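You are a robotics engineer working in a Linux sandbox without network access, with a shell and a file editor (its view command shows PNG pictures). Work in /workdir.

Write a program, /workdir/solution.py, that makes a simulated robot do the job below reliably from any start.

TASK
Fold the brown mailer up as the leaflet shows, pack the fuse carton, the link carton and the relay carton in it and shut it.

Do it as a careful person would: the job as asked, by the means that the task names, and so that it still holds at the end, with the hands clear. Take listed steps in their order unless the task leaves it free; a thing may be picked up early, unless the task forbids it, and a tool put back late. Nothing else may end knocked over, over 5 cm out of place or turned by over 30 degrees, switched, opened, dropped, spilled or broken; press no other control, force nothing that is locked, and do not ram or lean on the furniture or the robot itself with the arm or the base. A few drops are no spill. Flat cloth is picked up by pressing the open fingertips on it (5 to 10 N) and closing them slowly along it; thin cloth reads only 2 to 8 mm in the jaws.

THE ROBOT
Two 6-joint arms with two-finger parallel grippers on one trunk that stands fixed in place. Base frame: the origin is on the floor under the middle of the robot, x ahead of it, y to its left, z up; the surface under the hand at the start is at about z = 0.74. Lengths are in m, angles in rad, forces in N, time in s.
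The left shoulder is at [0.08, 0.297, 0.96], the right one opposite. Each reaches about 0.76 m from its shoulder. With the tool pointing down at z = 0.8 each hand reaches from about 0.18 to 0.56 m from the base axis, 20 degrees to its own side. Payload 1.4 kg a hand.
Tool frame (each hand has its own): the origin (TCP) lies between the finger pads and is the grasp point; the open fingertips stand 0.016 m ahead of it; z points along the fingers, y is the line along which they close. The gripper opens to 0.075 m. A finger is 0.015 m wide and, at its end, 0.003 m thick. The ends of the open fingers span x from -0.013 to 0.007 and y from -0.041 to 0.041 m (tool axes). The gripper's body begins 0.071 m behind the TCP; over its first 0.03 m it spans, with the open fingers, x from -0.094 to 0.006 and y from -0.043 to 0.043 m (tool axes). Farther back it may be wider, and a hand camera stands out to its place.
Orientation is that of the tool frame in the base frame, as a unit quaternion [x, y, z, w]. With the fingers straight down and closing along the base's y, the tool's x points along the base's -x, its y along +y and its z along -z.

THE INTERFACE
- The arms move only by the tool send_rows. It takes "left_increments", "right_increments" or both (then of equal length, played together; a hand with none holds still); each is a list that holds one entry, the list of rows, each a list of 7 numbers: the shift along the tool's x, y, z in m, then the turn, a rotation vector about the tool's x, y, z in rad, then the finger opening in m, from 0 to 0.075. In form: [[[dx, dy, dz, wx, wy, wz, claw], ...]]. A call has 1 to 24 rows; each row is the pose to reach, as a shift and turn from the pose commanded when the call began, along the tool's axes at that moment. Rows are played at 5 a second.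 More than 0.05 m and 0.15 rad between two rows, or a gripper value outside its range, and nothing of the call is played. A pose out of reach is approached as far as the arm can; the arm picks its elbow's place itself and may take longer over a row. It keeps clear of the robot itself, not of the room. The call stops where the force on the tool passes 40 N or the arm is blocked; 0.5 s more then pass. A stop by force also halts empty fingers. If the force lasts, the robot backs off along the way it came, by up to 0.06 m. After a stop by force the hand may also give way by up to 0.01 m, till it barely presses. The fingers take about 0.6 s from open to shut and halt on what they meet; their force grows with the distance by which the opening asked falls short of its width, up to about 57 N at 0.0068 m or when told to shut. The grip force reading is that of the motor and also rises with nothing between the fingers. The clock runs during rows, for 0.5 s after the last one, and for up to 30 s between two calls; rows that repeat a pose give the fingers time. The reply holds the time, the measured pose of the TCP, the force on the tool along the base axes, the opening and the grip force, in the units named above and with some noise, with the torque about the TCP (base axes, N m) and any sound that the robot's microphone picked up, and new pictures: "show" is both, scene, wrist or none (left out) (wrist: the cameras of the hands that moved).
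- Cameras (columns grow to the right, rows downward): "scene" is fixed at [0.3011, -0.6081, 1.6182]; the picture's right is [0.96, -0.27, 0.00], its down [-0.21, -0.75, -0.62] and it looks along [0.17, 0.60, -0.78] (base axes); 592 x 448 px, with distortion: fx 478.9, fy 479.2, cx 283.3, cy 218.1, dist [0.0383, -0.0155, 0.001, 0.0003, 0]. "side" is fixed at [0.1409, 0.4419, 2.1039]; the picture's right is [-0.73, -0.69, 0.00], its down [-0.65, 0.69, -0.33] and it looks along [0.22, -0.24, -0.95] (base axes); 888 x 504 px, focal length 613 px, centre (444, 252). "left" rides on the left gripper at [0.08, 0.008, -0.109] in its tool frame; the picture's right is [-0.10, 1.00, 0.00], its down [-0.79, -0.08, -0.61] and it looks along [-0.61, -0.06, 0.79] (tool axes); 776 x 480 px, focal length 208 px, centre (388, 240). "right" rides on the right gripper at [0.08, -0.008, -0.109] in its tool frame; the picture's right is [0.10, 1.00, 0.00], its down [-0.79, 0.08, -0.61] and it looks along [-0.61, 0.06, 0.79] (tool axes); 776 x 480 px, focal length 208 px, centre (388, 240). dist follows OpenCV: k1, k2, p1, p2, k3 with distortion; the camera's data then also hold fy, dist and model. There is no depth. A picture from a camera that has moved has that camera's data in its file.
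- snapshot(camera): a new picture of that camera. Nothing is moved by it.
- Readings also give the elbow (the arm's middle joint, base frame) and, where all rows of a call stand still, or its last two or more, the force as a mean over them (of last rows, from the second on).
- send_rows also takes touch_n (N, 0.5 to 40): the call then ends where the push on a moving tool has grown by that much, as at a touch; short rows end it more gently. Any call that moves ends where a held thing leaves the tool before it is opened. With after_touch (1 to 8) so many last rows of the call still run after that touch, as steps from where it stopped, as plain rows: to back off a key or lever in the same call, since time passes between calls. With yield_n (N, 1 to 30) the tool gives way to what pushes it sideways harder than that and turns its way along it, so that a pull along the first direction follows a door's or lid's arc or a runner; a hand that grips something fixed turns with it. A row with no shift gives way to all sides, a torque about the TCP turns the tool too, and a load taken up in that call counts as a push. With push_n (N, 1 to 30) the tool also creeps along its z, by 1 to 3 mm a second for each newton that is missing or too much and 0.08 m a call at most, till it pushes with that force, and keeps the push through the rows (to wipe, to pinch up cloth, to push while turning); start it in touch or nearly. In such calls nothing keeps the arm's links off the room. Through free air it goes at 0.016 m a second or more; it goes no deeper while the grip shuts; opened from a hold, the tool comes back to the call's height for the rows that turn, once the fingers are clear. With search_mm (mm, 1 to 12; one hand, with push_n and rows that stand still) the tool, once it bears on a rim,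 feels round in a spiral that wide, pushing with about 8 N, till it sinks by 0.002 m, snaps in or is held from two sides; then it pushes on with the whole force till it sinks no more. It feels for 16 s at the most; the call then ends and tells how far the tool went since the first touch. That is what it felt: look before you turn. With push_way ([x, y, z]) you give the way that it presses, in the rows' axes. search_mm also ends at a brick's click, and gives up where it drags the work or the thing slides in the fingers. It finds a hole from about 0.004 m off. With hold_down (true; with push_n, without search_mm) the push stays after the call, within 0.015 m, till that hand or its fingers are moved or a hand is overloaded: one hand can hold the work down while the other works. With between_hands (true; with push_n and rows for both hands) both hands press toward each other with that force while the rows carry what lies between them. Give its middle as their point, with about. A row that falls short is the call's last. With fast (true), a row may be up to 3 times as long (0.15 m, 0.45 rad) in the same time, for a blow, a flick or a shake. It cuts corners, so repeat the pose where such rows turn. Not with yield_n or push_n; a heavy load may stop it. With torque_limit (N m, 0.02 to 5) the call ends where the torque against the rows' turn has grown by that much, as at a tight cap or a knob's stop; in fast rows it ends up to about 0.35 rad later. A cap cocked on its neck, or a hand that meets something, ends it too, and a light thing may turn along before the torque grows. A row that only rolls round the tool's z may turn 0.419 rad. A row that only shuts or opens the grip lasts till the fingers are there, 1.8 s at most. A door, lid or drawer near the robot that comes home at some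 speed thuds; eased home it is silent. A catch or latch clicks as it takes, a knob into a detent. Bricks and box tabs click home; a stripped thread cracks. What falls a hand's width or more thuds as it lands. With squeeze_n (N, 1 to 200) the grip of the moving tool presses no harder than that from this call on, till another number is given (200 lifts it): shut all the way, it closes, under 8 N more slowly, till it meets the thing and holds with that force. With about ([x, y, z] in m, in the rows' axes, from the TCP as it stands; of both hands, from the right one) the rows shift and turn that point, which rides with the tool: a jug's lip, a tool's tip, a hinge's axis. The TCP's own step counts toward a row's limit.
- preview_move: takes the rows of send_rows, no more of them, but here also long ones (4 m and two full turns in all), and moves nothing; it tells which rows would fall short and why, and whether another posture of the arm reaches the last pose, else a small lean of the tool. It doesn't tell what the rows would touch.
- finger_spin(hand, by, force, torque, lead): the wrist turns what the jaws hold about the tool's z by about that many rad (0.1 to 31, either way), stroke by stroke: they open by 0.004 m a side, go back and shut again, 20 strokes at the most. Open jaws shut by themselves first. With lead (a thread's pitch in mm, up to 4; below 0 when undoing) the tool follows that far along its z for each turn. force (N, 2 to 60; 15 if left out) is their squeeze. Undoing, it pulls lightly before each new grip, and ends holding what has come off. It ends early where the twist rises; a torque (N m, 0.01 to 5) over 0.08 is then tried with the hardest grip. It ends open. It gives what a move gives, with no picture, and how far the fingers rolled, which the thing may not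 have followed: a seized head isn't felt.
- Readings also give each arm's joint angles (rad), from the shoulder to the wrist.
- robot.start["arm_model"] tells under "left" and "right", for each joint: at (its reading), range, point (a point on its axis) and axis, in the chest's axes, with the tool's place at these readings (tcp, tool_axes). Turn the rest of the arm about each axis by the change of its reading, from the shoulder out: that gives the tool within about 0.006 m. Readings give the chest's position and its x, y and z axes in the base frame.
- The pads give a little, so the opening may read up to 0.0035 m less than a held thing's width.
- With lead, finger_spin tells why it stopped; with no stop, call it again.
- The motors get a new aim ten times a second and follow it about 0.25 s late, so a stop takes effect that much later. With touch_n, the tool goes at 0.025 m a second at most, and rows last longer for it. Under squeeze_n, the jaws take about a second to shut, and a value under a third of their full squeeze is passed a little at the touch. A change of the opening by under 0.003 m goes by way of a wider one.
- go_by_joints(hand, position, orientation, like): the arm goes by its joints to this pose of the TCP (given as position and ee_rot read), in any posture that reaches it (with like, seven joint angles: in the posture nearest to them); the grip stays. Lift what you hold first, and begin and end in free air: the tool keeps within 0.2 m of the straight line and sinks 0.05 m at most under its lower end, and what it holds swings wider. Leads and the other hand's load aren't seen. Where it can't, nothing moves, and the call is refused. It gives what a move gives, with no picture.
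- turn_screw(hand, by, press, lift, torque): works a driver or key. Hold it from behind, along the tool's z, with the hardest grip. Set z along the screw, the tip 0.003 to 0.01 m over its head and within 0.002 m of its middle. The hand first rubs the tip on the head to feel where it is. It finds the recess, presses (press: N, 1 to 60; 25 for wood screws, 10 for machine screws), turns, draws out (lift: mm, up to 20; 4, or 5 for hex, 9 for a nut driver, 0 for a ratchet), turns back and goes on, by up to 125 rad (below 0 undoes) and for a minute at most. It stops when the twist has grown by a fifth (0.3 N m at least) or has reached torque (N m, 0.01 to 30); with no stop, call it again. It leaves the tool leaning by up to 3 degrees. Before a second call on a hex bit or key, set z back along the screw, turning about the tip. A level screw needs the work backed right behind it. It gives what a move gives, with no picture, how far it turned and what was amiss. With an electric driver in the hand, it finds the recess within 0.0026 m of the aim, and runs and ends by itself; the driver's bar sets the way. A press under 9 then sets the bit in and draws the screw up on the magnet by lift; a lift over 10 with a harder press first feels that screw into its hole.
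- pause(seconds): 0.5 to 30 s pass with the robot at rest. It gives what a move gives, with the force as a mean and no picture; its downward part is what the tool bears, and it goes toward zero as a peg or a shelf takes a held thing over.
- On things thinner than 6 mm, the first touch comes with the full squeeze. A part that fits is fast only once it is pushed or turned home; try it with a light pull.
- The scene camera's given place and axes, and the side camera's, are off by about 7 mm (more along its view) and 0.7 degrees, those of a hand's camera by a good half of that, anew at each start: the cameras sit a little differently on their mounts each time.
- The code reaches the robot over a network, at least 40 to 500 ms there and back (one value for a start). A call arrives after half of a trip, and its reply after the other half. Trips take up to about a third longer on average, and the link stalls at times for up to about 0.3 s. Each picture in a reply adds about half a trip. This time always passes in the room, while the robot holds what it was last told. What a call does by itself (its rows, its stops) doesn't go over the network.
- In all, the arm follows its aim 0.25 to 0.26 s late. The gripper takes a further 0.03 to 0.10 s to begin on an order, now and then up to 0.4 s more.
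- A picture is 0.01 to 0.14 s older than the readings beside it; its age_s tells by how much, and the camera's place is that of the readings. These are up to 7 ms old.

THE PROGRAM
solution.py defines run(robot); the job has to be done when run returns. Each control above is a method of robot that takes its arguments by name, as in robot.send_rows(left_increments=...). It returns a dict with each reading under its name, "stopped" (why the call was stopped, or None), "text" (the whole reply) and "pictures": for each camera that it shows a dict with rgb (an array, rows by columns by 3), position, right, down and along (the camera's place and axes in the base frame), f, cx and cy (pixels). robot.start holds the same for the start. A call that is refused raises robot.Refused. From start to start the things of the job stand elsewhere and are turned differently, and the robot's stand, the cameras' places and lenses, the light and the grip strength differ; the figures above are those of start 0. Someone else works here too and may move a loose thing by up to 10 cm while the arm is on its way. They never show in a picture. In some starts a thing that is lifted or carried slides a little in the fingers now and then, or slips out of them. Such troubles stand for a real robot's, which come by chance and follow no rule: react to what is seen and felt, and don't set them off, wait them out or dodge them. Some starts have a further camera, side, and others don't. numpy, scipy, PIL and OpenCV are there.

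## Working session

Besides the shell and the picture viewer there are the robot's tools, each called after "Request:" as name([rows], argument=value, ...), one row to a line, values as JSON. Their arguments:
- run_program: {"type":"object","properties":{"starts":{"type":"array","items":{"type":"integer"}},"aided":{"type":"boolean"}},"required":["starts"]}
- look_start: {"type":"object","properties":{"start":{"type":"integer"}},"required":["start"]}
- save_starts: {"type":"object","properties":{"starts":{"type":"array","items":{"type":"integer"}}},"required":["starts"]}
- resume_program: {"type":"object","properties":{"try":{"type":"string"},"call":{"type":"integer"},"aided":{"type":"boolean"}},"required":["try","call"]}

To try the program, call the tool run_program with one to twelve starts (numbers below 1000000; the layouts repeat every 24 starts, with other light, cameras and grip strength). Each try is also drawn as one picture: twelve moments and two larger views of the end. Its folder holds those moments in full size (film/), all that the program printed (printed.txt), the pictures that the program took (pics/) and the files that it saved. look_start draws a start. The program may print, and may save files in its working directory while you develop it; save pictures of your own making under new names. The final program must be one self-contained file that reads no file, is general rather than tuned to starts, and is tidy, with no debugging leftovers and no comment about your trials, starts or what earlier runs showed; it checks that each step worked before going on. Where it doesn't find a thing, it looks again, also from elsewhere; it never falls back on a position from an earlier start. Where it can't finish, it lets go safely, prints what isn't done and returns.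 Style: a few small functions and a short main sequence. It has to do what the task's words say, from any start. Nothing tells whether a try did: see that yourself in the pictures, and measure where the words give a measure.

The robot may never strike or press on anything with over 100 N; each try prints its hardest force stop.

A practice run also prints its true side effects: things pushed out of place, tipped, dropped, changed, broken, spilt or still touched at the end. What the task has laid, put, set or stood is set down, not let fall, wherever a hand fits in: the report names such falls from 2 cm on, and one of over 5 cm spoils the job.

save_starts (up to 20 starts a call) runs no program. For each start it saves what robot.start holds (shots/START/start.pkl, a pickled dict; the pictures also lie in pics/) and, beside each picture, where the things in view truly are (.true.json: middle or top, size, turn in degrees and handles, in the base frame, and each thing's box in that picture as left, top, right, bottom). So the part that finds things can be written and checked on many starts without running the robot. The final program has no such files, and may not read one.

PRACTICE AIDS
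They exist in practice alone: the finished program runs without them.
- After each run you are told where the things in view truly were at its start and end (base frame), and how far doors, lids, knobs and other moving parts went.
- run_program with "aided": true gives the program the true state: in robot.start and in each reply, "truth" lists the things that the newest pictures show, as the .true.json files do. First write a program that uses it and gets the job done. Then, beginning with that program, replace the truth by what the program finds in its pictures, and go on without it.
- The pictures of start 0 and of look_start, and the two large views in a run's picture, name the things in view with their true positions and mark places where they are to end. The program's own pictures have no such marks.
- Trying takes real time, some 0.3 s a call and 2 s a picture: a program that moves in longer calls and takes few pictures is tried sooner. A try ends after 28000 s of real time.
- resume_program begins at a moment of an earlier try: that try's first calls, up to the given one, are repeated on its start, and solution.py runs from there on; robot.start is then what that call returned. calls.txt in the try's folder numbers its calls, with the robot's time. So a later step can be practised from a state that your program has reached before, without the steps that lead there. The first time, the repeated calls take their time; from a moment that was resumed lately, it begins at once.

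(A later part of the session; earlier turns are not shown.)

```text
start 7: the program crashed; ended at 939 s after 521 calls; force stops 1, the hardest at 45 N; side effects: none; picture: runs/062_start7/film.png
truly, at the start (base frame, m): brown mailer middle [0.374, -0.05, 0.741], turned -87.0 degrees; fuse carton middle [0.298, 0.295, 0.754], turned -63.0 degrees; brown mailer inside top [0.378, -0.05, 0.743], turned -87.0 degrees; link carton middle [0.342, -0.398, 0.752], turned 152.0 degrees; relay carton middle [0.579, 0.19, 0.755], turned 87.0 degrees; brown mailer right outer wall middle [0.381, -0.185, 0.741], turned to -0.0 degrees (shut 90.0, open 0.0); brown mailer right wall top middle [0.383, -0.22, 0.741], turned to 0.0 degrees (shut 90.0, open 0.0); brown mailer left wall top middle [0.366, 0.119, 0.741], turned to 0.0 degrees (shut 90.0, open 0.0); brown mailer left outer wall middle [0.368, 0.085, 0.741], turned to -0.0 degrees (shut 90.0, open 0.0); brown mailer left front ear middle [0.279, 0.071, 0.741], turned to -0.0 degrees (shut 90.0, open 0.0); brown mailer right front ear middle [0.292, -0.181, 0.741], turned to -0.0 degrees (shut 90.0, open 0.0); brown mailer left inner wall middle [0.364, 0.154, 0.741], turned to 0.0 degrees (shut 90.0, open 0.0); brown mailer right inner wall middle [0.385, -0.254, 0.741], turned to 0.0 degrees (shut 90.0, open 0.0); brown mailer right back ear middle [0.47, -0.172, 0.741], turned to 0.0 degrees (shut 90.0, open 0.0); brown mailer left back ear middle [0.457, 0.08, 0.741], turned to 0.0 degrees (shut 90.0, open 0.0); brown mailer front wall middle [0.284, -0.055, 0.741], turned to 0.0 degrees (shut 90.0, open 0.0)
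truly, at the end (base frame, m): brown mailer middle [0.374, -0.082, 0.741], turned -83.0 degrees; fuse carton middle [0.53, 0.38, 0.754], turned 0.0 degrees; brown mailer inside top [0.378, -0.081, 0.743], turned -83.0 degrees; link carton middle [0.529, -0.387, 0.752], turned 179.0 degrees; relay carton middle [0.474, 0.463, 0.755], turned 0.0 degrees; brown mailer right inner wall middle [0.398, -0.285, 0.742], turned to 0.3 degrees (shut 90.0, open 0.0); brown mailer right front ear middle [0.349, -0.193, 0.775], turned to 73.6 degrees (shut 90.0, open 0.0); brown mailer right wall top middle [0.394, -0.25, 0.742], turned to 0.1 degrees (shut 90.0, open 0.0); brown mailer right lid wing middle [0.468, -0.187, 0.861], turned to 0.1 degrees (shut 90.0, open 0.0); brown mailer right outer wall middle [0.39, -0.216, 0.742], turned to 0.0 degrees (shut 90.0, open 0.0); brown mailer right back ear middle [0.425, -0.179, 0.776], turned to 84.2 degrees (shut 90.0, open 0.0); brown mailer front wall middle [0.312, -0.089, 0.772], turned to 82.5 degrees (shut 90.0, open 0.0); brown mailer left wall top middle [0.358, 0.061, 0.794], turned to 32.9 degrees (shut 90.0, open 0.0); brown mailer tuck flap middle [0.467, -0.071, 0.944], turned to 3.4 degrees (shut 90.0, open 0.0); brown mailer lid middle [0.454, -0.072, 0.86], turned to 1.3 degrees (shut 90.0, open 0.0); brown mailer left lid wing middle [0.442, 0.042, 0.861], turned to -1.4 degrees (shut 90.0, open 0.0)
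truly, parts that move: brown mailer right outer wall turns from 90 (shut) to 0 (open) degrees: -0 at the start, -0 to 2.3 on the way, 0 at the end; brown mailer right wall top turns from 90 (shut) to 0 (open) degrees: 0 at the start, 0 to 1 on the way, 0.1 at the end; brown mailer left wall top turns from 90 (shut) to 0 (open) degrees: 0 at the start, -0.1 to 60.4 on the way, 32.9 at the end; brown mailer left outer wall turns from 90 (shut) to 0 (open) degrees: -0 at the start, -0 to 90.5 on the way, 50.8 at the end; brown mailer left front ear turns from 90 (shut) to 0 (open) degrees: -0 at the start, -4.9 to 155.9 on the way, 90.4 at the end; brown mailer right front ear turns from 90 (shut) to 0 (open) degrees: -0 at the start, -4.9 to 151.8 on the way, 73.6 at the end; brown mailer left inner wall turns from 90 (shut) to 0 (open) degrees: 0 at the start, -0.1 to 128 on the way, 75.4 at the end; brown mailer right inner wall turns from 90 (shut) to 0 (open) degrees: 0 at the start, 0 to 1.1 on the way, 0.3 at the end
park: stopped in row 7 (left hand): the force on the tool passed its limit at 45 N (the readings are from after the stop); the commanded pose is now the measured one
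roll_side: the tabs have not clicked home
roll_side: the tabs have not clicked home
roll_side: out of reach
roll_side: the tabs have not clicked home
Stopped, as roll_side keeps going wrong. Not done: folding the mailer up, packing the cartons, shutting the mailer.
Traceback (most recent call last):
  File "solution.py", line 1300, in run
    pickle.dump(REC,open('rec.pkl','wb')); pickle.dump(dict(D.S,start=D.start),open('states.pkl','wb'))
                                           ~~~~~~~~~~~^^^^^^^^^^^^^^^^^^^^^^^^^^^^^^^^^^^^^^^^^^^^^^^^^
_pickle.PicklingError: Can't pickle <class '<run_path>.Step'>: import of module '<run_path>' failed

start 8: the program crashed; ended at 1040 s after 525 calls; force stops 0; side effects: none; picture: runs/062_start8/film.png
truly, at the start (base frame, m): brown mailer middle [0.417, -0.091, 0.741], turned -111.0 degrees; fuse carton middle [0.49, 0.317, 0.754], turned 81.0 degrees; brown mailer inside top [0.421, -0.093, 0.743], turned -111.0 degrees; link carton middle [0.429, -0.424, 0.752], turned 53.0 degrees; relay carton middle [0.385, 0.239, 0.755], turned -139.0 degrees; brown mailer right front ear middle [0.288, -0.176, 0.741], turned to -0.0 degrees (shut 90.0, open 0.0); brown mailer right outer wall middle [0.368, -0.217, 0.741], turned to -0.0 degrees (shut 90.0, open 0.0); brown mailer right wall top middle [0.355, -0.25, 0.741], turned to 0.0 degrees (shut 90.0, open 0.0); brown mailer front wall middle [0.333, -0.059, 0.741], turned to 0.0 degrees (shut 90.0, open 0.0); brown mailer right inner wall middle [0.343, -0.282, 0.741], turned to 0.0 degrees (shut 90.0, open 0.0); brown mailer left front ear middle [0.38, 0.059, 0.741], turned to -0.0 degrees (shut 90.0, open 0.0); brown mailer right back ear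 middle [0.454, -0.241, 0.741], turned to 0.0 degrees (shut 90.0, open 0.0); brown mailer left wall top middle [0.479, 0.067, 0.741], turned to 0.0 degrees (shut 90.0, open 0.0); brown mailer back wall middle [0.501, -0.124, 0.741], turned to -0.0 degrees (shut 90.0, open 0.0); brown mailer left inner wall middle [0.491, 0.099, 0.741], turned to 0.0 degrees (shut 90.0, open 0.0); brown mailer left outer wall middle [0.466, 0.034, 0.741], turned to -0.0 degrees (shut 90.0, open 0.0)
truly, at the end (base frame, m): brown mailer middle [0.269, -0.105, 0.741], turned -87.0 degrees; fuse carton middle [0.527, 0.384, 0.754], turned 0.0 degrees; brown mailer inside top [0.273, -0.105, 0.743], turned -87.0 degrees; link carton middle [0.529, -0.387, 0.752], turned 1.0 degrees; relay carton middle [0.466, 0.462, 0.755], turned -180.0 degrees; brown mailer right lid wing middle [0.368, -0.215, 0.858], turned to -1.4 degrees (shut 90.0, open 0.0); brown mailer right wall top middle [0.278, -0.248, 0.795], turned to 26.5 degrees (shut 90.0, open 0.0); brown mailer right inner wall middle [0.276, -0.221, 0.811], turned to 75.9 degrees (shut 90.0, open 0.0); brown mailer right outer wall middle [0.276, -0.228, 0.766], turned to 51.9 degrees (shut 90.0, open 0.0); brown mailer right back ear middle [0.317, -0.204, 0.778], turned to 87.2 degrees (shut 90.0, open 0.0); brown mailer right front ear middle [0.238, -0.208, 0.775], turned to 87.9 degrees (shut 90.0, open 0.0); brown mailer tuck flap middle [0.383, -0.099, 0.94], turned to 3.4 degrees (shut 90.0, open 0.0); brown mailer lid middle [0.361, -0.1, 0.857], turned to -0.1 degrees (shut 90.0, open 0.0); brown mailer back wall middle [0.337, -0.101, 0.772], turned to 74.2 degrees (shut 90.0, open 0.0); brown mailer front wall middle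 [0.206, -0.109, 0.773], turned to 82.6 degrees (shut 90.0, open 0.0); brown mailer left inner wall middle [0.257, 0.099, 0.743], turned to 1.1 degrees (shut 90.0, open 0.0)
truly, parts that move: brown mailer right front ear turns from 90 (shut) to 0 (open) degrees: -0 at the start, -5.1 to 152.5 on the way, 87.9 at the end; brown mailer right outer wall turns from 90 (shut) to 0 (open) degrees: -0 at the start, -0.1 to 91.2 on the way, 51.9 at the end; brown mailer right wall top turns from 90 (shut) to 0 (open) degrees: 0 at the start, 0 to 63.3 on the way, 26.5 at the end; brown mailer front wall turns from 90 (shut) to 0 (open) degrees: 0 at the start, 0 to 138.2 on the way, 82.6 at the end; brown mailer right inner wall turns from 90 (shut) to 0 (open) degrees: 0 at the start, 0 to 127.8 on the way, 75.9 at the end; brown mailer left front ear turns from 90 (shut) to 0 (open) degrees: -0 at the start, -5.1 to 153.2 on the way, 90.9 at the end; brown mailer right back ear turns from 90 (shut) to 0 (open) degrees: 0 at the start, -2.5 to 145.8 on the way, 87.2 at the end; brown mailer left wall top turns from 90 (shut) to 0 (open) degrees: 0 at the start, -0.1 to 0.3 on the way, 0.2 at the end
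roll_side: the tabs have not clicked home
roll_side: the tabs have not clicked home
roll_side: the tabs have not clicked home
roll_side: the tabs have not clicked home
Stopped, as roll_side keeps going wrong. Not done: folding the mailer up, packing the cartons, shutting the mailer.
Traceback (most recent call last):
  File "solution.py", line 1300, in run
    pickle.dump(REC,open('rec.pkl','wb')); pickle.dump(dict(D.S,start=D.start),open('states.pkl','wb'))
                                           ~~~~~~~~~~~^^^^^^^^^^^^^^^^^^^^^^^^^^^^^^^^^^^^^^^^^^^^^^^^^
_pickle.PicklingError: Can't pickle <class '<run_path>.Step'>: import of module '<run_path>' failed

start 9: the program crashed; ended at 1228 s after 607 calls; force stops 0; side effects: spare relay on the floor; picture: runs/062_start9/film.png
truly, at the start (base frame, m): brown mailer middle [0.512, -0.004, 0.741], turned 155.0 degrees; fuse carton middle [0.562, 0.26, 0.754], turned -122.0 degrees; brown mailer inside top [0.51, -0.007, 0.743], turned 155.0 degrees; link carton middle [0.574, -0.313, 0.752], turned 36.0 degrees; relay carton middle [0.39, 0.201, 0.755], turned 35.0 degrees; brown mailer right lid wing middle [0.331, -0.118, 0.741], turned to 0.0 degrees (shut 90.0, open 0.0); brown mailer right back ear middle [0.36, -0.031, 0.741], turned to 0.0 degrees (shut 90.0, open 0.0); brown mailer lid middle [0.436, -0.166, 0.741], turned to -0.0 degrees (shut 90.0, open 0.0); brown mailer tuck flap middle [0.4, -0.243, 0.741], turned to -0.0 degrees (shut 90.0, open 0.0); brown mailer back wall middle [0.473, -0.086, 0.741], turned to -0.0 degrees (shut 90.0, open 0.0); brown mailer right outer wall middle [0.389, 0.054, 0.741], turned to -0.0 degrees (shut 90.0, open 0.0); brown mailer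 right wall top middle [0.358, 0.068, 0.741], turned to -0.0 degrees (shut 90.0, open 0.0); brown mailer right inner wall middle [0.327, 0.083, 0.741], turned to -0.0 degrees (shut 90.0, open 0.0); brown mailer left lid wing middle [0.54, -0.216, 0.741], turned to 0.0 degrees (shut 90.0, open 0.0); brown mailer left back ear middle [0.588, -0.138, 0.741], turned to 0.0 degrees (shut 90.0, open 0.0); brown mailer right front ear middle [0.435, 0.131, 0.741], turned to -0.0 degrees (shut 90.0, open 0.0)
truly, at the end (base frame, m): brown mailer middle [0.192, -0.081, 0.127], turned -100.0 degrees; fuse carton middle [0.344, -0.123, 0.021], turned -100.0 degrees; brown mailer inside top [0.192, -0.081, 0.122], turned -100.0 degrees; link carton middle [0.303, -0.179, 0.037], turned 159.0 degrees; relay carton middle [0.414, -0.19, 0.025], turned -38.0 degrees
truly, parts that move: brown mailer right lid wing turns from 90 (shut) to 0 (open) degrees: 0 at the start, 0 to 162.9 on the way, 95.7 at the end; brown mailer right back ear turns from 90 (shut) to 0 (open) degrees: 0 at the start, -2.6 to 143.7 on the way, 89.5 at the end; brown mailer lid turns from 90 (shut) to 0 (open) degrees: -0 at the start, -19.5 to 8.5 on the way, 2.1 at the end; brown mailer tuck flap turns from 90 (shut) to 0 (open) degrees: -0 at the start, -30.2 to 102.8 on the way, 50.7 at the end; brown mailer back wall turns from 90 (shut) to 0 (open) degrees: -0 at the start, -0.1 to 136.2 on the way, 91.2 at the end; brown mailer right outer wall turns from 90 (shut) to 0 (open) degrees: -0 at the start, -1.7 to 90.5 on the way, 89.7 at the end; brown mailer right wall top turns from 90 (shut) to 0 (open) degrees: -0 at the start, -0 to 80.4 on the way, 78.6 at the end; brown mailer right inner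 wall turns from 90 (shut) to 0 (open) degrees: -0 at the start, -0 to 110.9 on the way, 100.7 at the end
  return _methods._mean(a, axis=axis, dtype=dtype,
  ret = ret.dtype.type(ret / rcount)
shut: the lid has come up again
shut: out of reach
shut: out of reach
shut: stopped in row 2 (right hand): the arm was blocked (arm near the robot's body); the commanded pose is now the measured one
Stopped, as shut keeps going wrong. Not done: shutting the mailer.
Traceback (most recent call last):
  File "solution.py", line 1300, in run
    pickle.dump(REC,open('rec.pkl','wb')); pickle.dump(dict(D.S,start=D.start),open('states.pkl','wb'))
                                           ~~~~~~~~~~~^^^^^^^^^^^^^^^^^^^^^^^^^^^^^^^^^^^^^^^^^^^^^^^^^
_pickle.PicklingError: Can't pickle <class '<run_path>.Step'>: import of module '<run_path>' failed

start 10: the program crashed; ended at 939 s after 506 calls; force stops 0; side effects: mailer on the floor; picture: runs/062_start10/film.png
truly, at the start (base frame, m): brown mailer middle [0.446, -0.085, 0.741], turned -64.0 degrees; fuse carton middle [0.38, 0.196, 0.754], turned 23.0 degrees; brown mailer inside top [0.449, -0.084, 0.743], turned -64.0 degrees; link carton middle [0.479, -0.504, 0.752], turned -21.0 degrees; relay carton middle [0.515, 0.193, 0.755], turned -168.0 degrees; brown mailer left front ear middle [0.311, -0.01, 0.741], turned to -0.0 degrees (shut 90.0, open 0.0); brown mailer left inner wall middle [0.358, 0.099, 0.741], turned to 0.0 degrees (shut 90.0, open 0.0); brown mailer left wall top middle [0.373, 0.068, 0.741], turned to 0.0 degrees (shut 90.0, open 0.0); brown mailer left outer wall middle [0.388, 0.036, 0.741], turned to -0.0 degrees (shut 90.0, open 0.0); brown mailer right front ear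 middle [0.42, -0.238, 0.741], turned to -0.0 degrees (shut 90.0, open 0.0); brown mailer front wall middle [0.364, -0.124, 0.741], turned to 0.0 degrees (shut 90.0, open 0.0); brown mailer left back ear middle [0.472, 0.067, 0.741], turned to 0.0 degrees (shut 90.0, open 0.0); brown mailer right outer wall middle [0.504, -0.207, 0.741], turned to -0.0 degrees (shut 90.0, open 0.0); brown mailer right wall top middle [0.519, -0.239, 0.741], turned to 0.0 degrees (shut 90.0, open 0.0); brown mailer right inner wall middle [0.534, -0.27, 0.741], turned to 0.0 degrees (shut 90.0, open 0.0); brown mailer back wall middle [0.528, -0.046, 0.741], turned to -0.0 degrees (shut 90.0, open 0.0)
truly, at the end (base frame, m): brown mailer middle [0.439, 0.168, 0.059], turned -148.0 degrees; fuse carton middle [0.524, 0.382, 0.754], turned 0.0 degrees; brown mailer inside top [0.44, 0.166, 0.055], turned -148.0 degrees; link carton middle [0.521, -0.388, 0.752], turned 0.0 degrees; relay carton middle [0.463, 0.459, 0.755], turned 180.0 degrees
truly, parts that move: brown mailer left front ear turns from 90 (shut) to 0 (open) degrees: -0 at the start, -5.4 to 152 on the way, 90 at the end; brown mailer left inner wall turns from 90 (shut) to 0 (open) degrees: 0 at the start, 0 to 127.5 on the way, 122.7 at the end; brown mailer left wall top turns from 90 (shut) to 0 (open) degrees: 0 at the start, -0.1 to 71.4 on the way, 55.2 at the end; brown mailer left outer wall turns from 90 (shut) to 0 (open) degrees: -0 at the start, -1.4 to 90.5 on the way, 90.5 at the end; brown mailer right front ear turns from 90 (shut) to 0 (open) degrees: -0 at the start, -5.4 to 153.2 on the way, 91 at the end; brown mailer front wall turns from 90 (shut) to 0 (open) degrees: 0 at the start, 0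 to 138.4 on the way, 82.8 at the end; brown mailer left back ear turns from 90 (shut) to 0 (open) degrees: 0 at the start, -3.1 to 145 on the way, 90 at the end; brown mailer right outer wall turns from 90 (shut) to 0 (open) degrees: -0 at the start, -0 to 2.2 on the way, 0 at the end
roll_side: the tabs have not clicked home
roll_side: the tabs have not clicked home
roll_side: the tabs have not clicked home
roll_side: the tabs have not clicked home
Stopped, as roll_side keeps going wrong. Not done: folding the mailer up, packing the cartons, shutting the mailer.
Traceback (most recent call last):
  File "solution.py", line 1300, in run
    pickle.dump(REC,open('rec.pkl','wb')); pickle.dump(dict(D.S,start=D.start),open('states.pkl','wb'))
                                           ~~~~~~~~~~~^^^^^^^^^^^^^^^^^^^^^^^^^^^^^^^^^^^^^^^^^^^^^^^^^
_pickle.PicklingError: Can't pickle <class '<run_path>.Step'>: import of module '<run_path>' failed

start 11: the program crashed; ended at 1072 s after 490 calls; force stops 1, the hardest at 40 N; side effects: none; picture: runs/062_start11/film.png
truly, at the start (base frame, m): brown mailer middle [0.48, 0.016, 0.741], turned 171.0 degrees; fuse carton middle [0.378, 0.247, 0.754], turned 160.0 degrees; brown mailer inside top [0.48, 0.012, 0.743], turned 171.0 degrees; link carton middle [0.46, -0.346, 0.752], turned -41.0 degrees; relay carton middle [0.433, 0.361, 0.755], turned -155.0 degrees; brown mailer right lid wing middle [0.338, -0.143, 0.741], turned to 0.0 degrees (shut 90.0, open 0.0); brown mailer right front ear middle [0.37, 0.124, 0.741], turned to -0.0 degrees (shut 90.0, open 0.0); brown mailer right back ear middle [0.341, -0.052, 0.741], turned to 0.0 degrees (shut 90.0, open 0.0); brown mailer right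 outer wall middle [0.347, 0.038, 0.741], turned to -0.0 degrees (shut 90.0, open 0.0); brown mailer right wall top middle [0.313, 0.043, 0.741], turned to -0.0 degrees (shut 90.0, open 0.0); brown mailer lid middle [0.452, -0.161, 0.741], turned to -0.0 degrees (shut 90.0, open 0.0); brown mailer right inner wall middle [0.279, 0.049, 0.741], turned to -0.0 degrees (shut 90.0, open 0.0); brown mailer back wall middle [0.466, -0.073, 0.741], turned to -0.0 degrees (shut 90.0, open 0.0); brown mailer front wall middle [0.495, 0.105, 0.741], turned to 0.0 degrees (shut 90.0, open 0.0); brown mailer tuck flap middle [0.438, -0.245, 0.741], turned to -0.0 degrees (shut 90.0, open 0.0); brown mailer left lid wing middle [0.565, -0.18, 0.741], turned to 0.0 degrees (shut 90.0, open 0.0)
truly, at the end (base frame, m): brown mailer middle [0.292, -0.076, 0.741], turned -89.0 degrees; fuse carton middle [0.535, 0.385, 0.754], turned 180.0 degrees; brown mailer inside top [0.296, -0.076, 0.743], turned -89.0 degrees; link carton middle [0.536, -0.385, 0.752], turned 0.0 degrees; relay carton middle [0.474, 0.463, 0.755], turned 180.0 degrees; brown mailer right lid wing middle [0.388, -0.19, 0.857], turned to -1.4 degrees (shut 90.0, open 0.0); brown mailer right wall top middle [0.294, -0.219, 0.795], turned to 26.8 degrees (shut 90.0, open 0.0); brown mailer right inner wall middle [0.294, -0.191, 0.811], turned to 76.5 degrees (shut 90.0, open 0.0); brown mailer right outer wall middle [0.294, -0.199, 0.766], turned to 51.9 degrees (shut 90.0, open 0.0); brown mailer right back ear middle [0.336, -0.178, 0.778], turned to 84.8 degrees (shut 90.0, open 0.0); brown mailer right front ear middle [0.257, -0.177, 0.775], turned to 88.0 degrees (shut 90.0, open 0.0); brown mailer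 tuck flap middle [0.409, -0.075, 0.939], turned to 3.0 degrees (shut 90.0, open 0.0); brown mailer lid middle [0.386, -0.075, 0.857], turned to -0.8 degrees (shut 90.0, open 0.0); brown mailer left inner wall middle [0.289, 0.128, 0.742], turned to -0.2 degrees (shut 90.0, open 0.0); brown mailer left wall top middle [0.29, 0.094, 0.742], turned to -0.3 degrees (shut 90.0, open 0.0); brown mailer back wall middle [0.36, -0.075, 0.772], turned to 73.8 degrees (shut 90.0, open 0.0)
truly, parts that move: brown mailer right lid wing turns from 90 (shut) to 0 (open) degrees: 0 at the start, -1.4 to 0.2 on the way, -1.4 at the end; brown mailer right front ear turns from 90 (shut) to 0 (open) degrees: -0 at the start, -4.2 to 155 on the way, 88 at the end; brown mailer right back ear turns from 90 (shut) to 0 (open) degrees: 0 at the start, -1.9 to 143.8 on the way, 84.8 at the end; brown mailer right outer wall turns from 90 (shut) to 0 (open) degrees: -0 at the start, -0 to 90.8 on the way, 51.9 at the end; brown mailer right wall top turns from 90 (shut) to 0 (open) degrees: -0 at the start, -0.1 to 62.3 on the way, 26.8 at the end; brown mailer lid turns from 90 (shut) to 0 (open) degrees: -0 at the start, -3.3 to 8.2 on the way, -0.8 at the end; brown mailer right inner wall turns from 90 (shut) to 0 (open) degrees: -0 at the start, -0.1 to 128.4 on the way, 76.5 at the end; brown mailer back wall turns from 90 (shut) to 0 (open) degrees: -0 at the start, -0 to 135.7 on the way, 73.8 at the end
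roll_side: the tabs have not clicked home
roll_side: the tabs have not clicked home
roll_side: stopped in row 5 (right hand): the force on the tool passed its limit at 40 N (the readings are from after the stop); the commanded pose is now the measured one
roll_side: the tabs have not clicked home
Stopped, as roll_side keeps going wrong. Not done: folding the mailer up, packing the cartons, shutting the mailer.
Traceback (most recent call last):
  File "solution.py", line 1300, in run
    pickle.dump(REC,open('rec.pkl','wb')); pickle.dump(dict(D.S,start=D.start),open('states.pkl','wb'))
                                           ~~~~~~~~~~~^^^^^^^^^^^^^^^^^^^^^^^^^^^^^^^^^^^^^^^^^^^^^^^^^
_pickle.PicklingError: Can't pickle <class '<run_path>.Step'>: import of module '<run_path>' failed
```

```bash
cd /workdir; for s in 0 1 2 3 4 5 6 7 8 9 10 11; do echo "== $s"; grep -E '^(!!|END|TROUBLE)' runs/062_start$s/log.txt | cut -c1-140; done
```

```text
== 0
!! 384 roll_side: stopped in row 1 (right hand): the held thing left the tool; the commanded pose is now the measured one
!! 440 roll_side: the tabs have not clicked home
!! 490 roll_side: the tabs have not clicked home
!! 508 roll_side: out of reach
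!! 514 Stopped, as roll_side keeps going wrong. Not done: folding the mailer up, packing the cartons, shutting the mailer.
END 514 926s real 1664s (386, 32, -105, 0) {'fuse carton': (529, 385, 754, 1, 0), 'link carton': (524, -386, 752, 0, 0), 'relay carton': (46
== 1
!! 428 roll_side: the tabs have not clicked home
!! 478 roll_side: the tabs have not clicked home
!! 528 roll_side: the tabs have not clicked home
!! 578 roll_side: the tabs have not clicked home
!! 580 Stopped, as roll_side keeps going wrong. Not done: folding the mailer up, packing the cartons, shutting the mailer.
END 580 1051s real 1891s (365, -3, -91, 0) {'fuse carton': (525, 389, 754, -179, 0), 'link carton': (524, -384, 752, 0, 0), 'relay carton': 
== 2
!! 351 roll_side: the tabs have not clicked home
!! 391 roll_side: stopped in row 6 (left hand): the force on the tool passed its limit at 45 N (the readings are from after the stop); the c
!! 436 roll_side: stopped in row 5 (left hand): the force on the tool passed its limit at 48 N (the readings are from after the stop); the c
!! 482 roll_side: stopped in row 5 (left hand): the force on the tool passed its limit at 47 N (the readings are from after the stop); the c
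!! 490 Stopped, as roll_side keeps going wrong. Not done: folding the mailer up, packing the cartons, shutting the mailer.
END 490 982s real 1763s (334, 53, -94, 0) {'fuse carton': (527, 390, 754, -180, 0), 'link carton': (528, -382, 752, 180, 0), 'relay carton':
== 3
!! 397 roll_side: the tabs have not clicked home
!! 449 roll_side: the tabs have not clicked home
!! 500 roll_side: the tabs have not clicked home
!! 536 roll_side: stopped in row 5 (left hand): the force on the tool passed its limit at 54 N (the readings are from after the stop); the c
!! 544 Stopped, as roll_side keeps going wrong. Not done: folding the mailer up, packing the cartons, shutting the mailer.
END 544 1119s real 1968s (319, 47, -91, 0) {'fuse carton': (527, 387, 754, 180, 0), 'link carton': (500, -339, 752, -129, 0), 'relay carton'
== 4
!! 186 line_up: the blank does not follow the fingers
!! 277 line_up: the blank does not follow the fingers
!! 390 raise_front: the edge stays on the table
!! 408 raise_front: stopped in row 2 (left hand): the force on the tool passed its limit at 40 N (the readings are from after the stop); the
!! 497 raise_front: the edge stays on the table
!! 563 raise_front: stopped in row 2 (left hand): the force on the tool passed its limit at 40 N (the readings are from after the stop); the
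!! 568 Stopped, as raise_front keeps going wrong. Not done: folding the mailer up, packing the cartons, shutting the mailer.
END 568 1037s real 1399s (393, 79, 179, 0) {'fuse carton': (530, 384, 754, 0, 0), 'link carton': (528, -388, 752, 179, 0), 'relay carton': (
== 5
!! 102 park: the left hand cannot reach [551. 372. 811.]
!! 212 line_up: the blank does not follow the fingers
!! 522 roll_side: the tabs have not clicked home
!! 572 roll_side: the tabs have not clicked home
!! 609 roll_side: stopped in row 6 (left hand): the force on the tool passed its limit at 49 N (the readings are from after the stop); the c
!! 665 roll_side: the tabs have not clicked home
!! 667 Stopped, as roll_side keeps going wrong. Not done: folding the mailer up, packing the cartons, shutting the mailer.
END 667 1191s real 2051s (321, 37, -90, 0) {'fuse carton': (466, 469, 754, -179, 0), 'link carton': (533, -378, 752, 180, 0), 'relay carton'
== 6
!! 102 park: the relay carton is not in the fingers
!! 119 park: the relay carton is no longer there
!! 136 park: the relay carton is no longer there
!! 158 park: the relay carton is not in the fingers
!! 163 Stopped, as park keeps going wrong. Not done: folding the mailer up, packing the cartons, shutting the mailer.
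END 163 258s real 329s (479, 99, -147, 0) {'fuse carton': (522, 379, 754, -180, 0), 'link carton': (520, -389, 752, 179, 0), 'relay carton':
== 7
!! 66 park: stopped in row 7 (left hand): the force on the tool passed its limit at 45 N (the readings are from after the stop); the command
!! 396 roll_side: the tabs have not clicked home
!! 448 roll_side: the tabs have not clicked home
!! 466 roll_side: out of reach
!! 519 roll_side: the tabs have not clicked home
!! 521 Stopped, as roll_side keeps going wrong. Not done: folding the mailer up, packing the cartons, shutting the mailer.
END 521 939s real 1647s (374, -82, -83, 0) {'fuse carton': (530, 380, 754, 0, 0), 'link carton': (529, -387, 752, 179, 0), 'relay carton': (
== 8
!! 370 roll_side: the tabs have not clicked home
!! 421 roll_side: the tabs have not clicked home
!! 472 roll_side: the tabs have not clicked home
!! 523 roll_side: the tabs have not clicked home
!! 525 Stopped, as roll_side keeps going wrong. Not done: folding the mailer up, packing the cartons, shutting the mailer.
END 525 1040s real 1827s (269, -105, -87, 0) {'fuse carton': (527, 384, 754, 0, 0), 'link carton': (529, -387, 752, 1, 0), 'relay carton': (
== 9
!! 578 shut: the lid has come up again
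!! 585 shut: out of reach
!! 595 shut: out of reach
!! 605 shut: stopped in row 2 (right hand): the arm was blocked (arm near the robot's body); the commanded pose is now the measured one
!! 607 Stopped, as shut keeps going wrong. Not done: shutting the mailer.
END 607 1228s real 2098s (192, -81, -100, 110) {'fuse carton': (344, -123, 21, -100, 166), 'link carton': (303, -179, 37, 159, 93), 'relay c
== 10
!! 352 roll_side: the tabs have not clicked home
!! 403 roll_side: the tabs have not clicked home
!! 454 roll_side: the tabs have not clicked home
!! 504 roll_side: the tabs have not clicked home
!! 506 Stopped, as roll_side keeps going wrong. Not done: folding the mailer up, packing the cartons, shutting the mailer.
END 506 939s real 1732s (439, 168, -148, 76) {'fuse carton': (524, 382, 754, 0, 0), 'link carton': (521, -388, 752, 0, 0), 'relay carton': (
== 11
!! 351 roll_side: the tabs have not clicked home
!! 402 roll_side: the tabs have not clicked home
!! 432 roll_side: stopped in row 5 (right hand): the force on the tool passed its limit at 40 N (the readings are from after the stop); the 
!! 488 roll_side: the tabs have not clicked home
!! 490 Stopped, as roll_side keeps going wrong. Not done: folding the mailer up, packing the cartons, shutting the mailer.
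END 490 1072s real 1868s (292, -76, -89, 0) {'fuse carton': (535, 385, 754, 180, 0), 'link carton': (536, -385, 752, 0, 0), 'relay carton': 
```

```bash
cd /workdir && ls && wc -l src/*.py exp/dev.py && cat exp/dev.py
```

```text
__pycache__
b.sh
exp
f.sh
log.txt
pics
runs
shots
solution.py
src
start0
t
v
  104 src/10_kin.py
   47 src/20_model.py
  123 src/25_view.py
  162 src/30_arm.py
  118 src/40_see.py
  431 src/50_fold.py
   83 src/60_pack.py
   66 src/70_shut.py
   70 src/90_main.py
   97 exp/dev.py
 1301 total

import pickle,os,sys,time,copy
np.set_printoptions(precision=1,suppress=True,linewidth=200)
LOG=open('log.txt','w'); REC=[]; TR=[]
def log(*a): print(*a,file=LOG,flush=True)
_print=print
def print(*a,**k):
    _print(*a,**k)
    if not k: _print('!!',D.n,*a,file=LOG,flush=True)
def trace(*a):
    TR.append(a)
    if a[0]!='fit': log('  ',*a)
STD={'stops so far','taken','stopped','text','clock','pictures','truth','chest position','chest axes'}
SHORT={'front wall':'front','back wall':'back','lid':'lid','tuck flap':'tuck'}
for _s,_n in((1,'right '),(-1,'left ')):
    for _a,_b in(('outer','outer wall'),('rim','wall top'),('inner','inner wall'),('wing','lid wing'),('front ear',)*2,('back ear',)*2): SHORT[_n+_b]=(_a,_s)
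wrap=lambda a,p=360:(a+p/2)%p-p/2
nm=lambda n:n if isinstance(n,str) else n[0].replace(' ear','E')+'LR'[n[1]>0]
HK=('berth','bias','base','mount','gap','plan','push','joints','force','opening')
class Spy:
    def __init__(s,robot):
        s.r=robot; s.Refused=robot.Refused; s.fake=type(robot).__name__=='FakeRobot'; s.start=robot.start
        s.no=int(sys.argv[1]) if s.fake else int(os.getcwd().split('start')[-1].split('_')[0])
        s.n=0; s.A={}; s.A0={}; s.M=s.M0=None; s.K={}; s.G=np.eye(4); s.m=None; s.S={}; s.last=None; s.clock=0; s.see(robot.start)
    def see(s,r):
        for t in r.get('truth') or []:
            if 'now' in t and t['name'][13:] in SHORT: s.A[SHORT[t['name'][13:]]]=t['now']
            if t['name']=='brown mailer': s.M=(*[round(1000*v) for v in t['centre'][:2]],round(t['yaw']),t['tilt'])
            if t['name'].endswith('carton'): s.K[t['name']]=(*[round(1000*v) for v in t['centre']],round(t['yaw']),t.get('tilt'))
    def keep(s):
        m=s.m
        if m: s.S[s.n]=copy.deepcopy(dict(h={h.name:{k:getattr(h,k) for k in HK} for h in m.cell.hands.values()},scene=m.cell.scene,m={k:v for k,v in vars(m).items() if k not in('cell','holder')},holder=m.holder and m.holder.side,d={k:getattr(s,k) for k in('A','M','K','G','n')}))
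    def __getattr__(s,name):
        def call(**k):
            s.keep(); r=getattr(s.r,name)(**k); s.n+=1; s.see(r); s.clock=r.get('clock',s.clock)
            s.last=next((h for h in('left','right') if h+'_increments' in k),s.last)
            x={a:v for a,v in r.items() if a not in STD and not a.startswith(('left_','right_')) and 'allow' not in a}
            if x or r['stopped']: log('  #',s.n,x or '',r['stopped'] or '')
            REC.append(dict(n=s.n,call=name,r={a:v for a,v in r.items() if a!='pictures'},pics=r['pictures'],A=dict(s.A),M=s.M,K=dict(s.K))); return r
        return call
def note(tag='',*cams):
    m=D.m; h=getattr(m.cell,D.last or 'left')
    if not D.fake and PICS and not tag.startswith(' '):
        for cam in('scene',*cams): D.snapshot(camera=cam)
    Bi=inv(m.pose); ch={n:a for n,a in D.A.items() if abs(a-D.A0.get(n,0))>.9}; D.A0.update(ch)
    log(D.n,f'{D.clock:.0f}s',tag.strip(),f"{h.name[0]} e{(carry(Bi@h.at,16*Z)-carry(Bi@h.step.pose,16*Z)).round().astype(int)} F{(Bi[:3,:3]@h.force).round().astype(int)} g{h.opening:.1f}".replace('  ',' ').replace('[ ','['),D.M if D.M!=D.M0 else '',' '.join(f'{nm(k)}={v:.0f}' for k,v in ch.items())); D.M0=D.M
    if D.fake: log('      ',D.r.report())
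def judge(m,err=None):
    if not D.M:
        log(D.n,'   look',TR[-1][1:3],m.numbers().round())
        if err: raise err
        return
    P=D.G@lying(*D.M[:3]); e=offset(P,m.pose); e=np.r_[e[:2],np.degrees(e[5])]; ea={n:m.angles[n]-D.A.get(n,0) for n in m.free}
    bad=norm(e[:2])>7 or abs(e[2])>3; worse=[n for n,v in ea.items() if abs(v)>15]
    if not D.fake: log(D.n,'   look',*TR[-1][1:3],e.round(),' '.join(f'{nm(n)}{v:+.0f}' for n,v in ea.items() if abs(v)>2.5),'BAD' if bad or worse else '',err or '')
    if D.fake or HELP and bad: m.pose=P
    for n in [n for n in PANELS if n in m.free or m.angles[n]] if D.fake else worse if HELP else []: m.angles[n]=D.A.get(n,0)
    if err and not HELP: raise err
def install():
    global locate,calibrate,shows,survey,attempt
    att=attempt
    def attempt(m,w,*a): log(D.n,'==',w.__name__,*[x if isinstance(x,(str,int)) else getattr(x,'side','') if isinstance(x,Worker) else getattr(x,'name','') for x in a],f'{D.clock:.0f}s'); return att(m,w,*a)
    fit,loc,cal,init=Mailer.fit,locate,calibrate,Mailer.__init__
    def i(m,c): init(m,c); D.m=m
    def f(m,views):
        try: D.fake or fit(m,views)
        except Trouble as e: return judge(m,e)
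        judge(m)
    def l(views,c):
        k=D.K.get(c.name); P=k and D.G@lying(k[0],k[1],k[3])
        if D.fake: return P
        p=loc(views,c)
        log(D.n,'   locate',c.name[:5],len(views),k,None if p is None else np.r_[(p-P)[:2,3],wrap(heading_of(p)-heading_of(P),180)].round() if k else np.r_[p[:2,3],heading_of(p)].round()); return p
    def k(c,m,*a):
        cal(c,m,*a); log(D.n,'calibrated',TR[-1][1:3],m.numbers(),D.M,*[np.degrees(h.bias[3:]) for h in c.hands.values()])
        if D.M: D.G=m.pose@inv(lying(*D.M[:3]))
    Mailer.__init__,Mailer.fit,locate,calibrate=i,f,l,k
    if D.fake:
        class V: table=np.zeros(1); card=np.ones(1,bool); overlap=lambda f:0
        Cell.views=lambda c,*a:c.pause(.5) or [V]*len(a or 'abc'); Mailer.find=f; calibrate=lambda *a:note(' surveyed'); shows=lambda *a:True
def restore(run,n):
    S=pickle.load(open(f'/workdir/runs/{run}_start{D.no}/states.pkl','rb')); D.start=S['start']; S=S[n]; m=Mailer(Cell(D))
    for h in m.cell.hands.values(): vars(h).update(S['h'][h.name])
    vars(m).update(S['m']); m.cell.scene=S['scene']; m.holder=m.cell.hands.get(S['holder']); vars(D).update(S['d']); return m
def fresh(**A):
    m=Mailer(Cell(D)); m.pose=D.r.B; rest(m.cell); D.r.set({(k if k[-1] not in'LR' else (k[:-1].replace('E',' ear'),1 if k[-1]=='R' else -1)):v for k,v in A.items()}); m.look(expect={n:0 for n in PANELS if nm(n) in A}); m.loose=['lid'] if 'innerL' in A else [n for n in('front','back','tuck') if n in A]; return m
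PICS=HELP=True
_run=run
def run(robot):
    global D
    D=Spy(robot); install(); t0=time.time()
    try: go()
    except Trouble as e: log('TROUBLE',e)
    finally:
        D.keep(); log('END',D.n,f'{D.clock:.0f}s real {time.time()-t0:.0f}s',D.M,D.K,' '.join(f'{nm(k)}={v:.0f}' for k,v in D.A.items()))
        pickle.dump(REC,open('rec.pkl','wb')); pickle.dump(dict(D.S,start=D.start),open('states.pkl','wb'))
def go(): _run(D)
```

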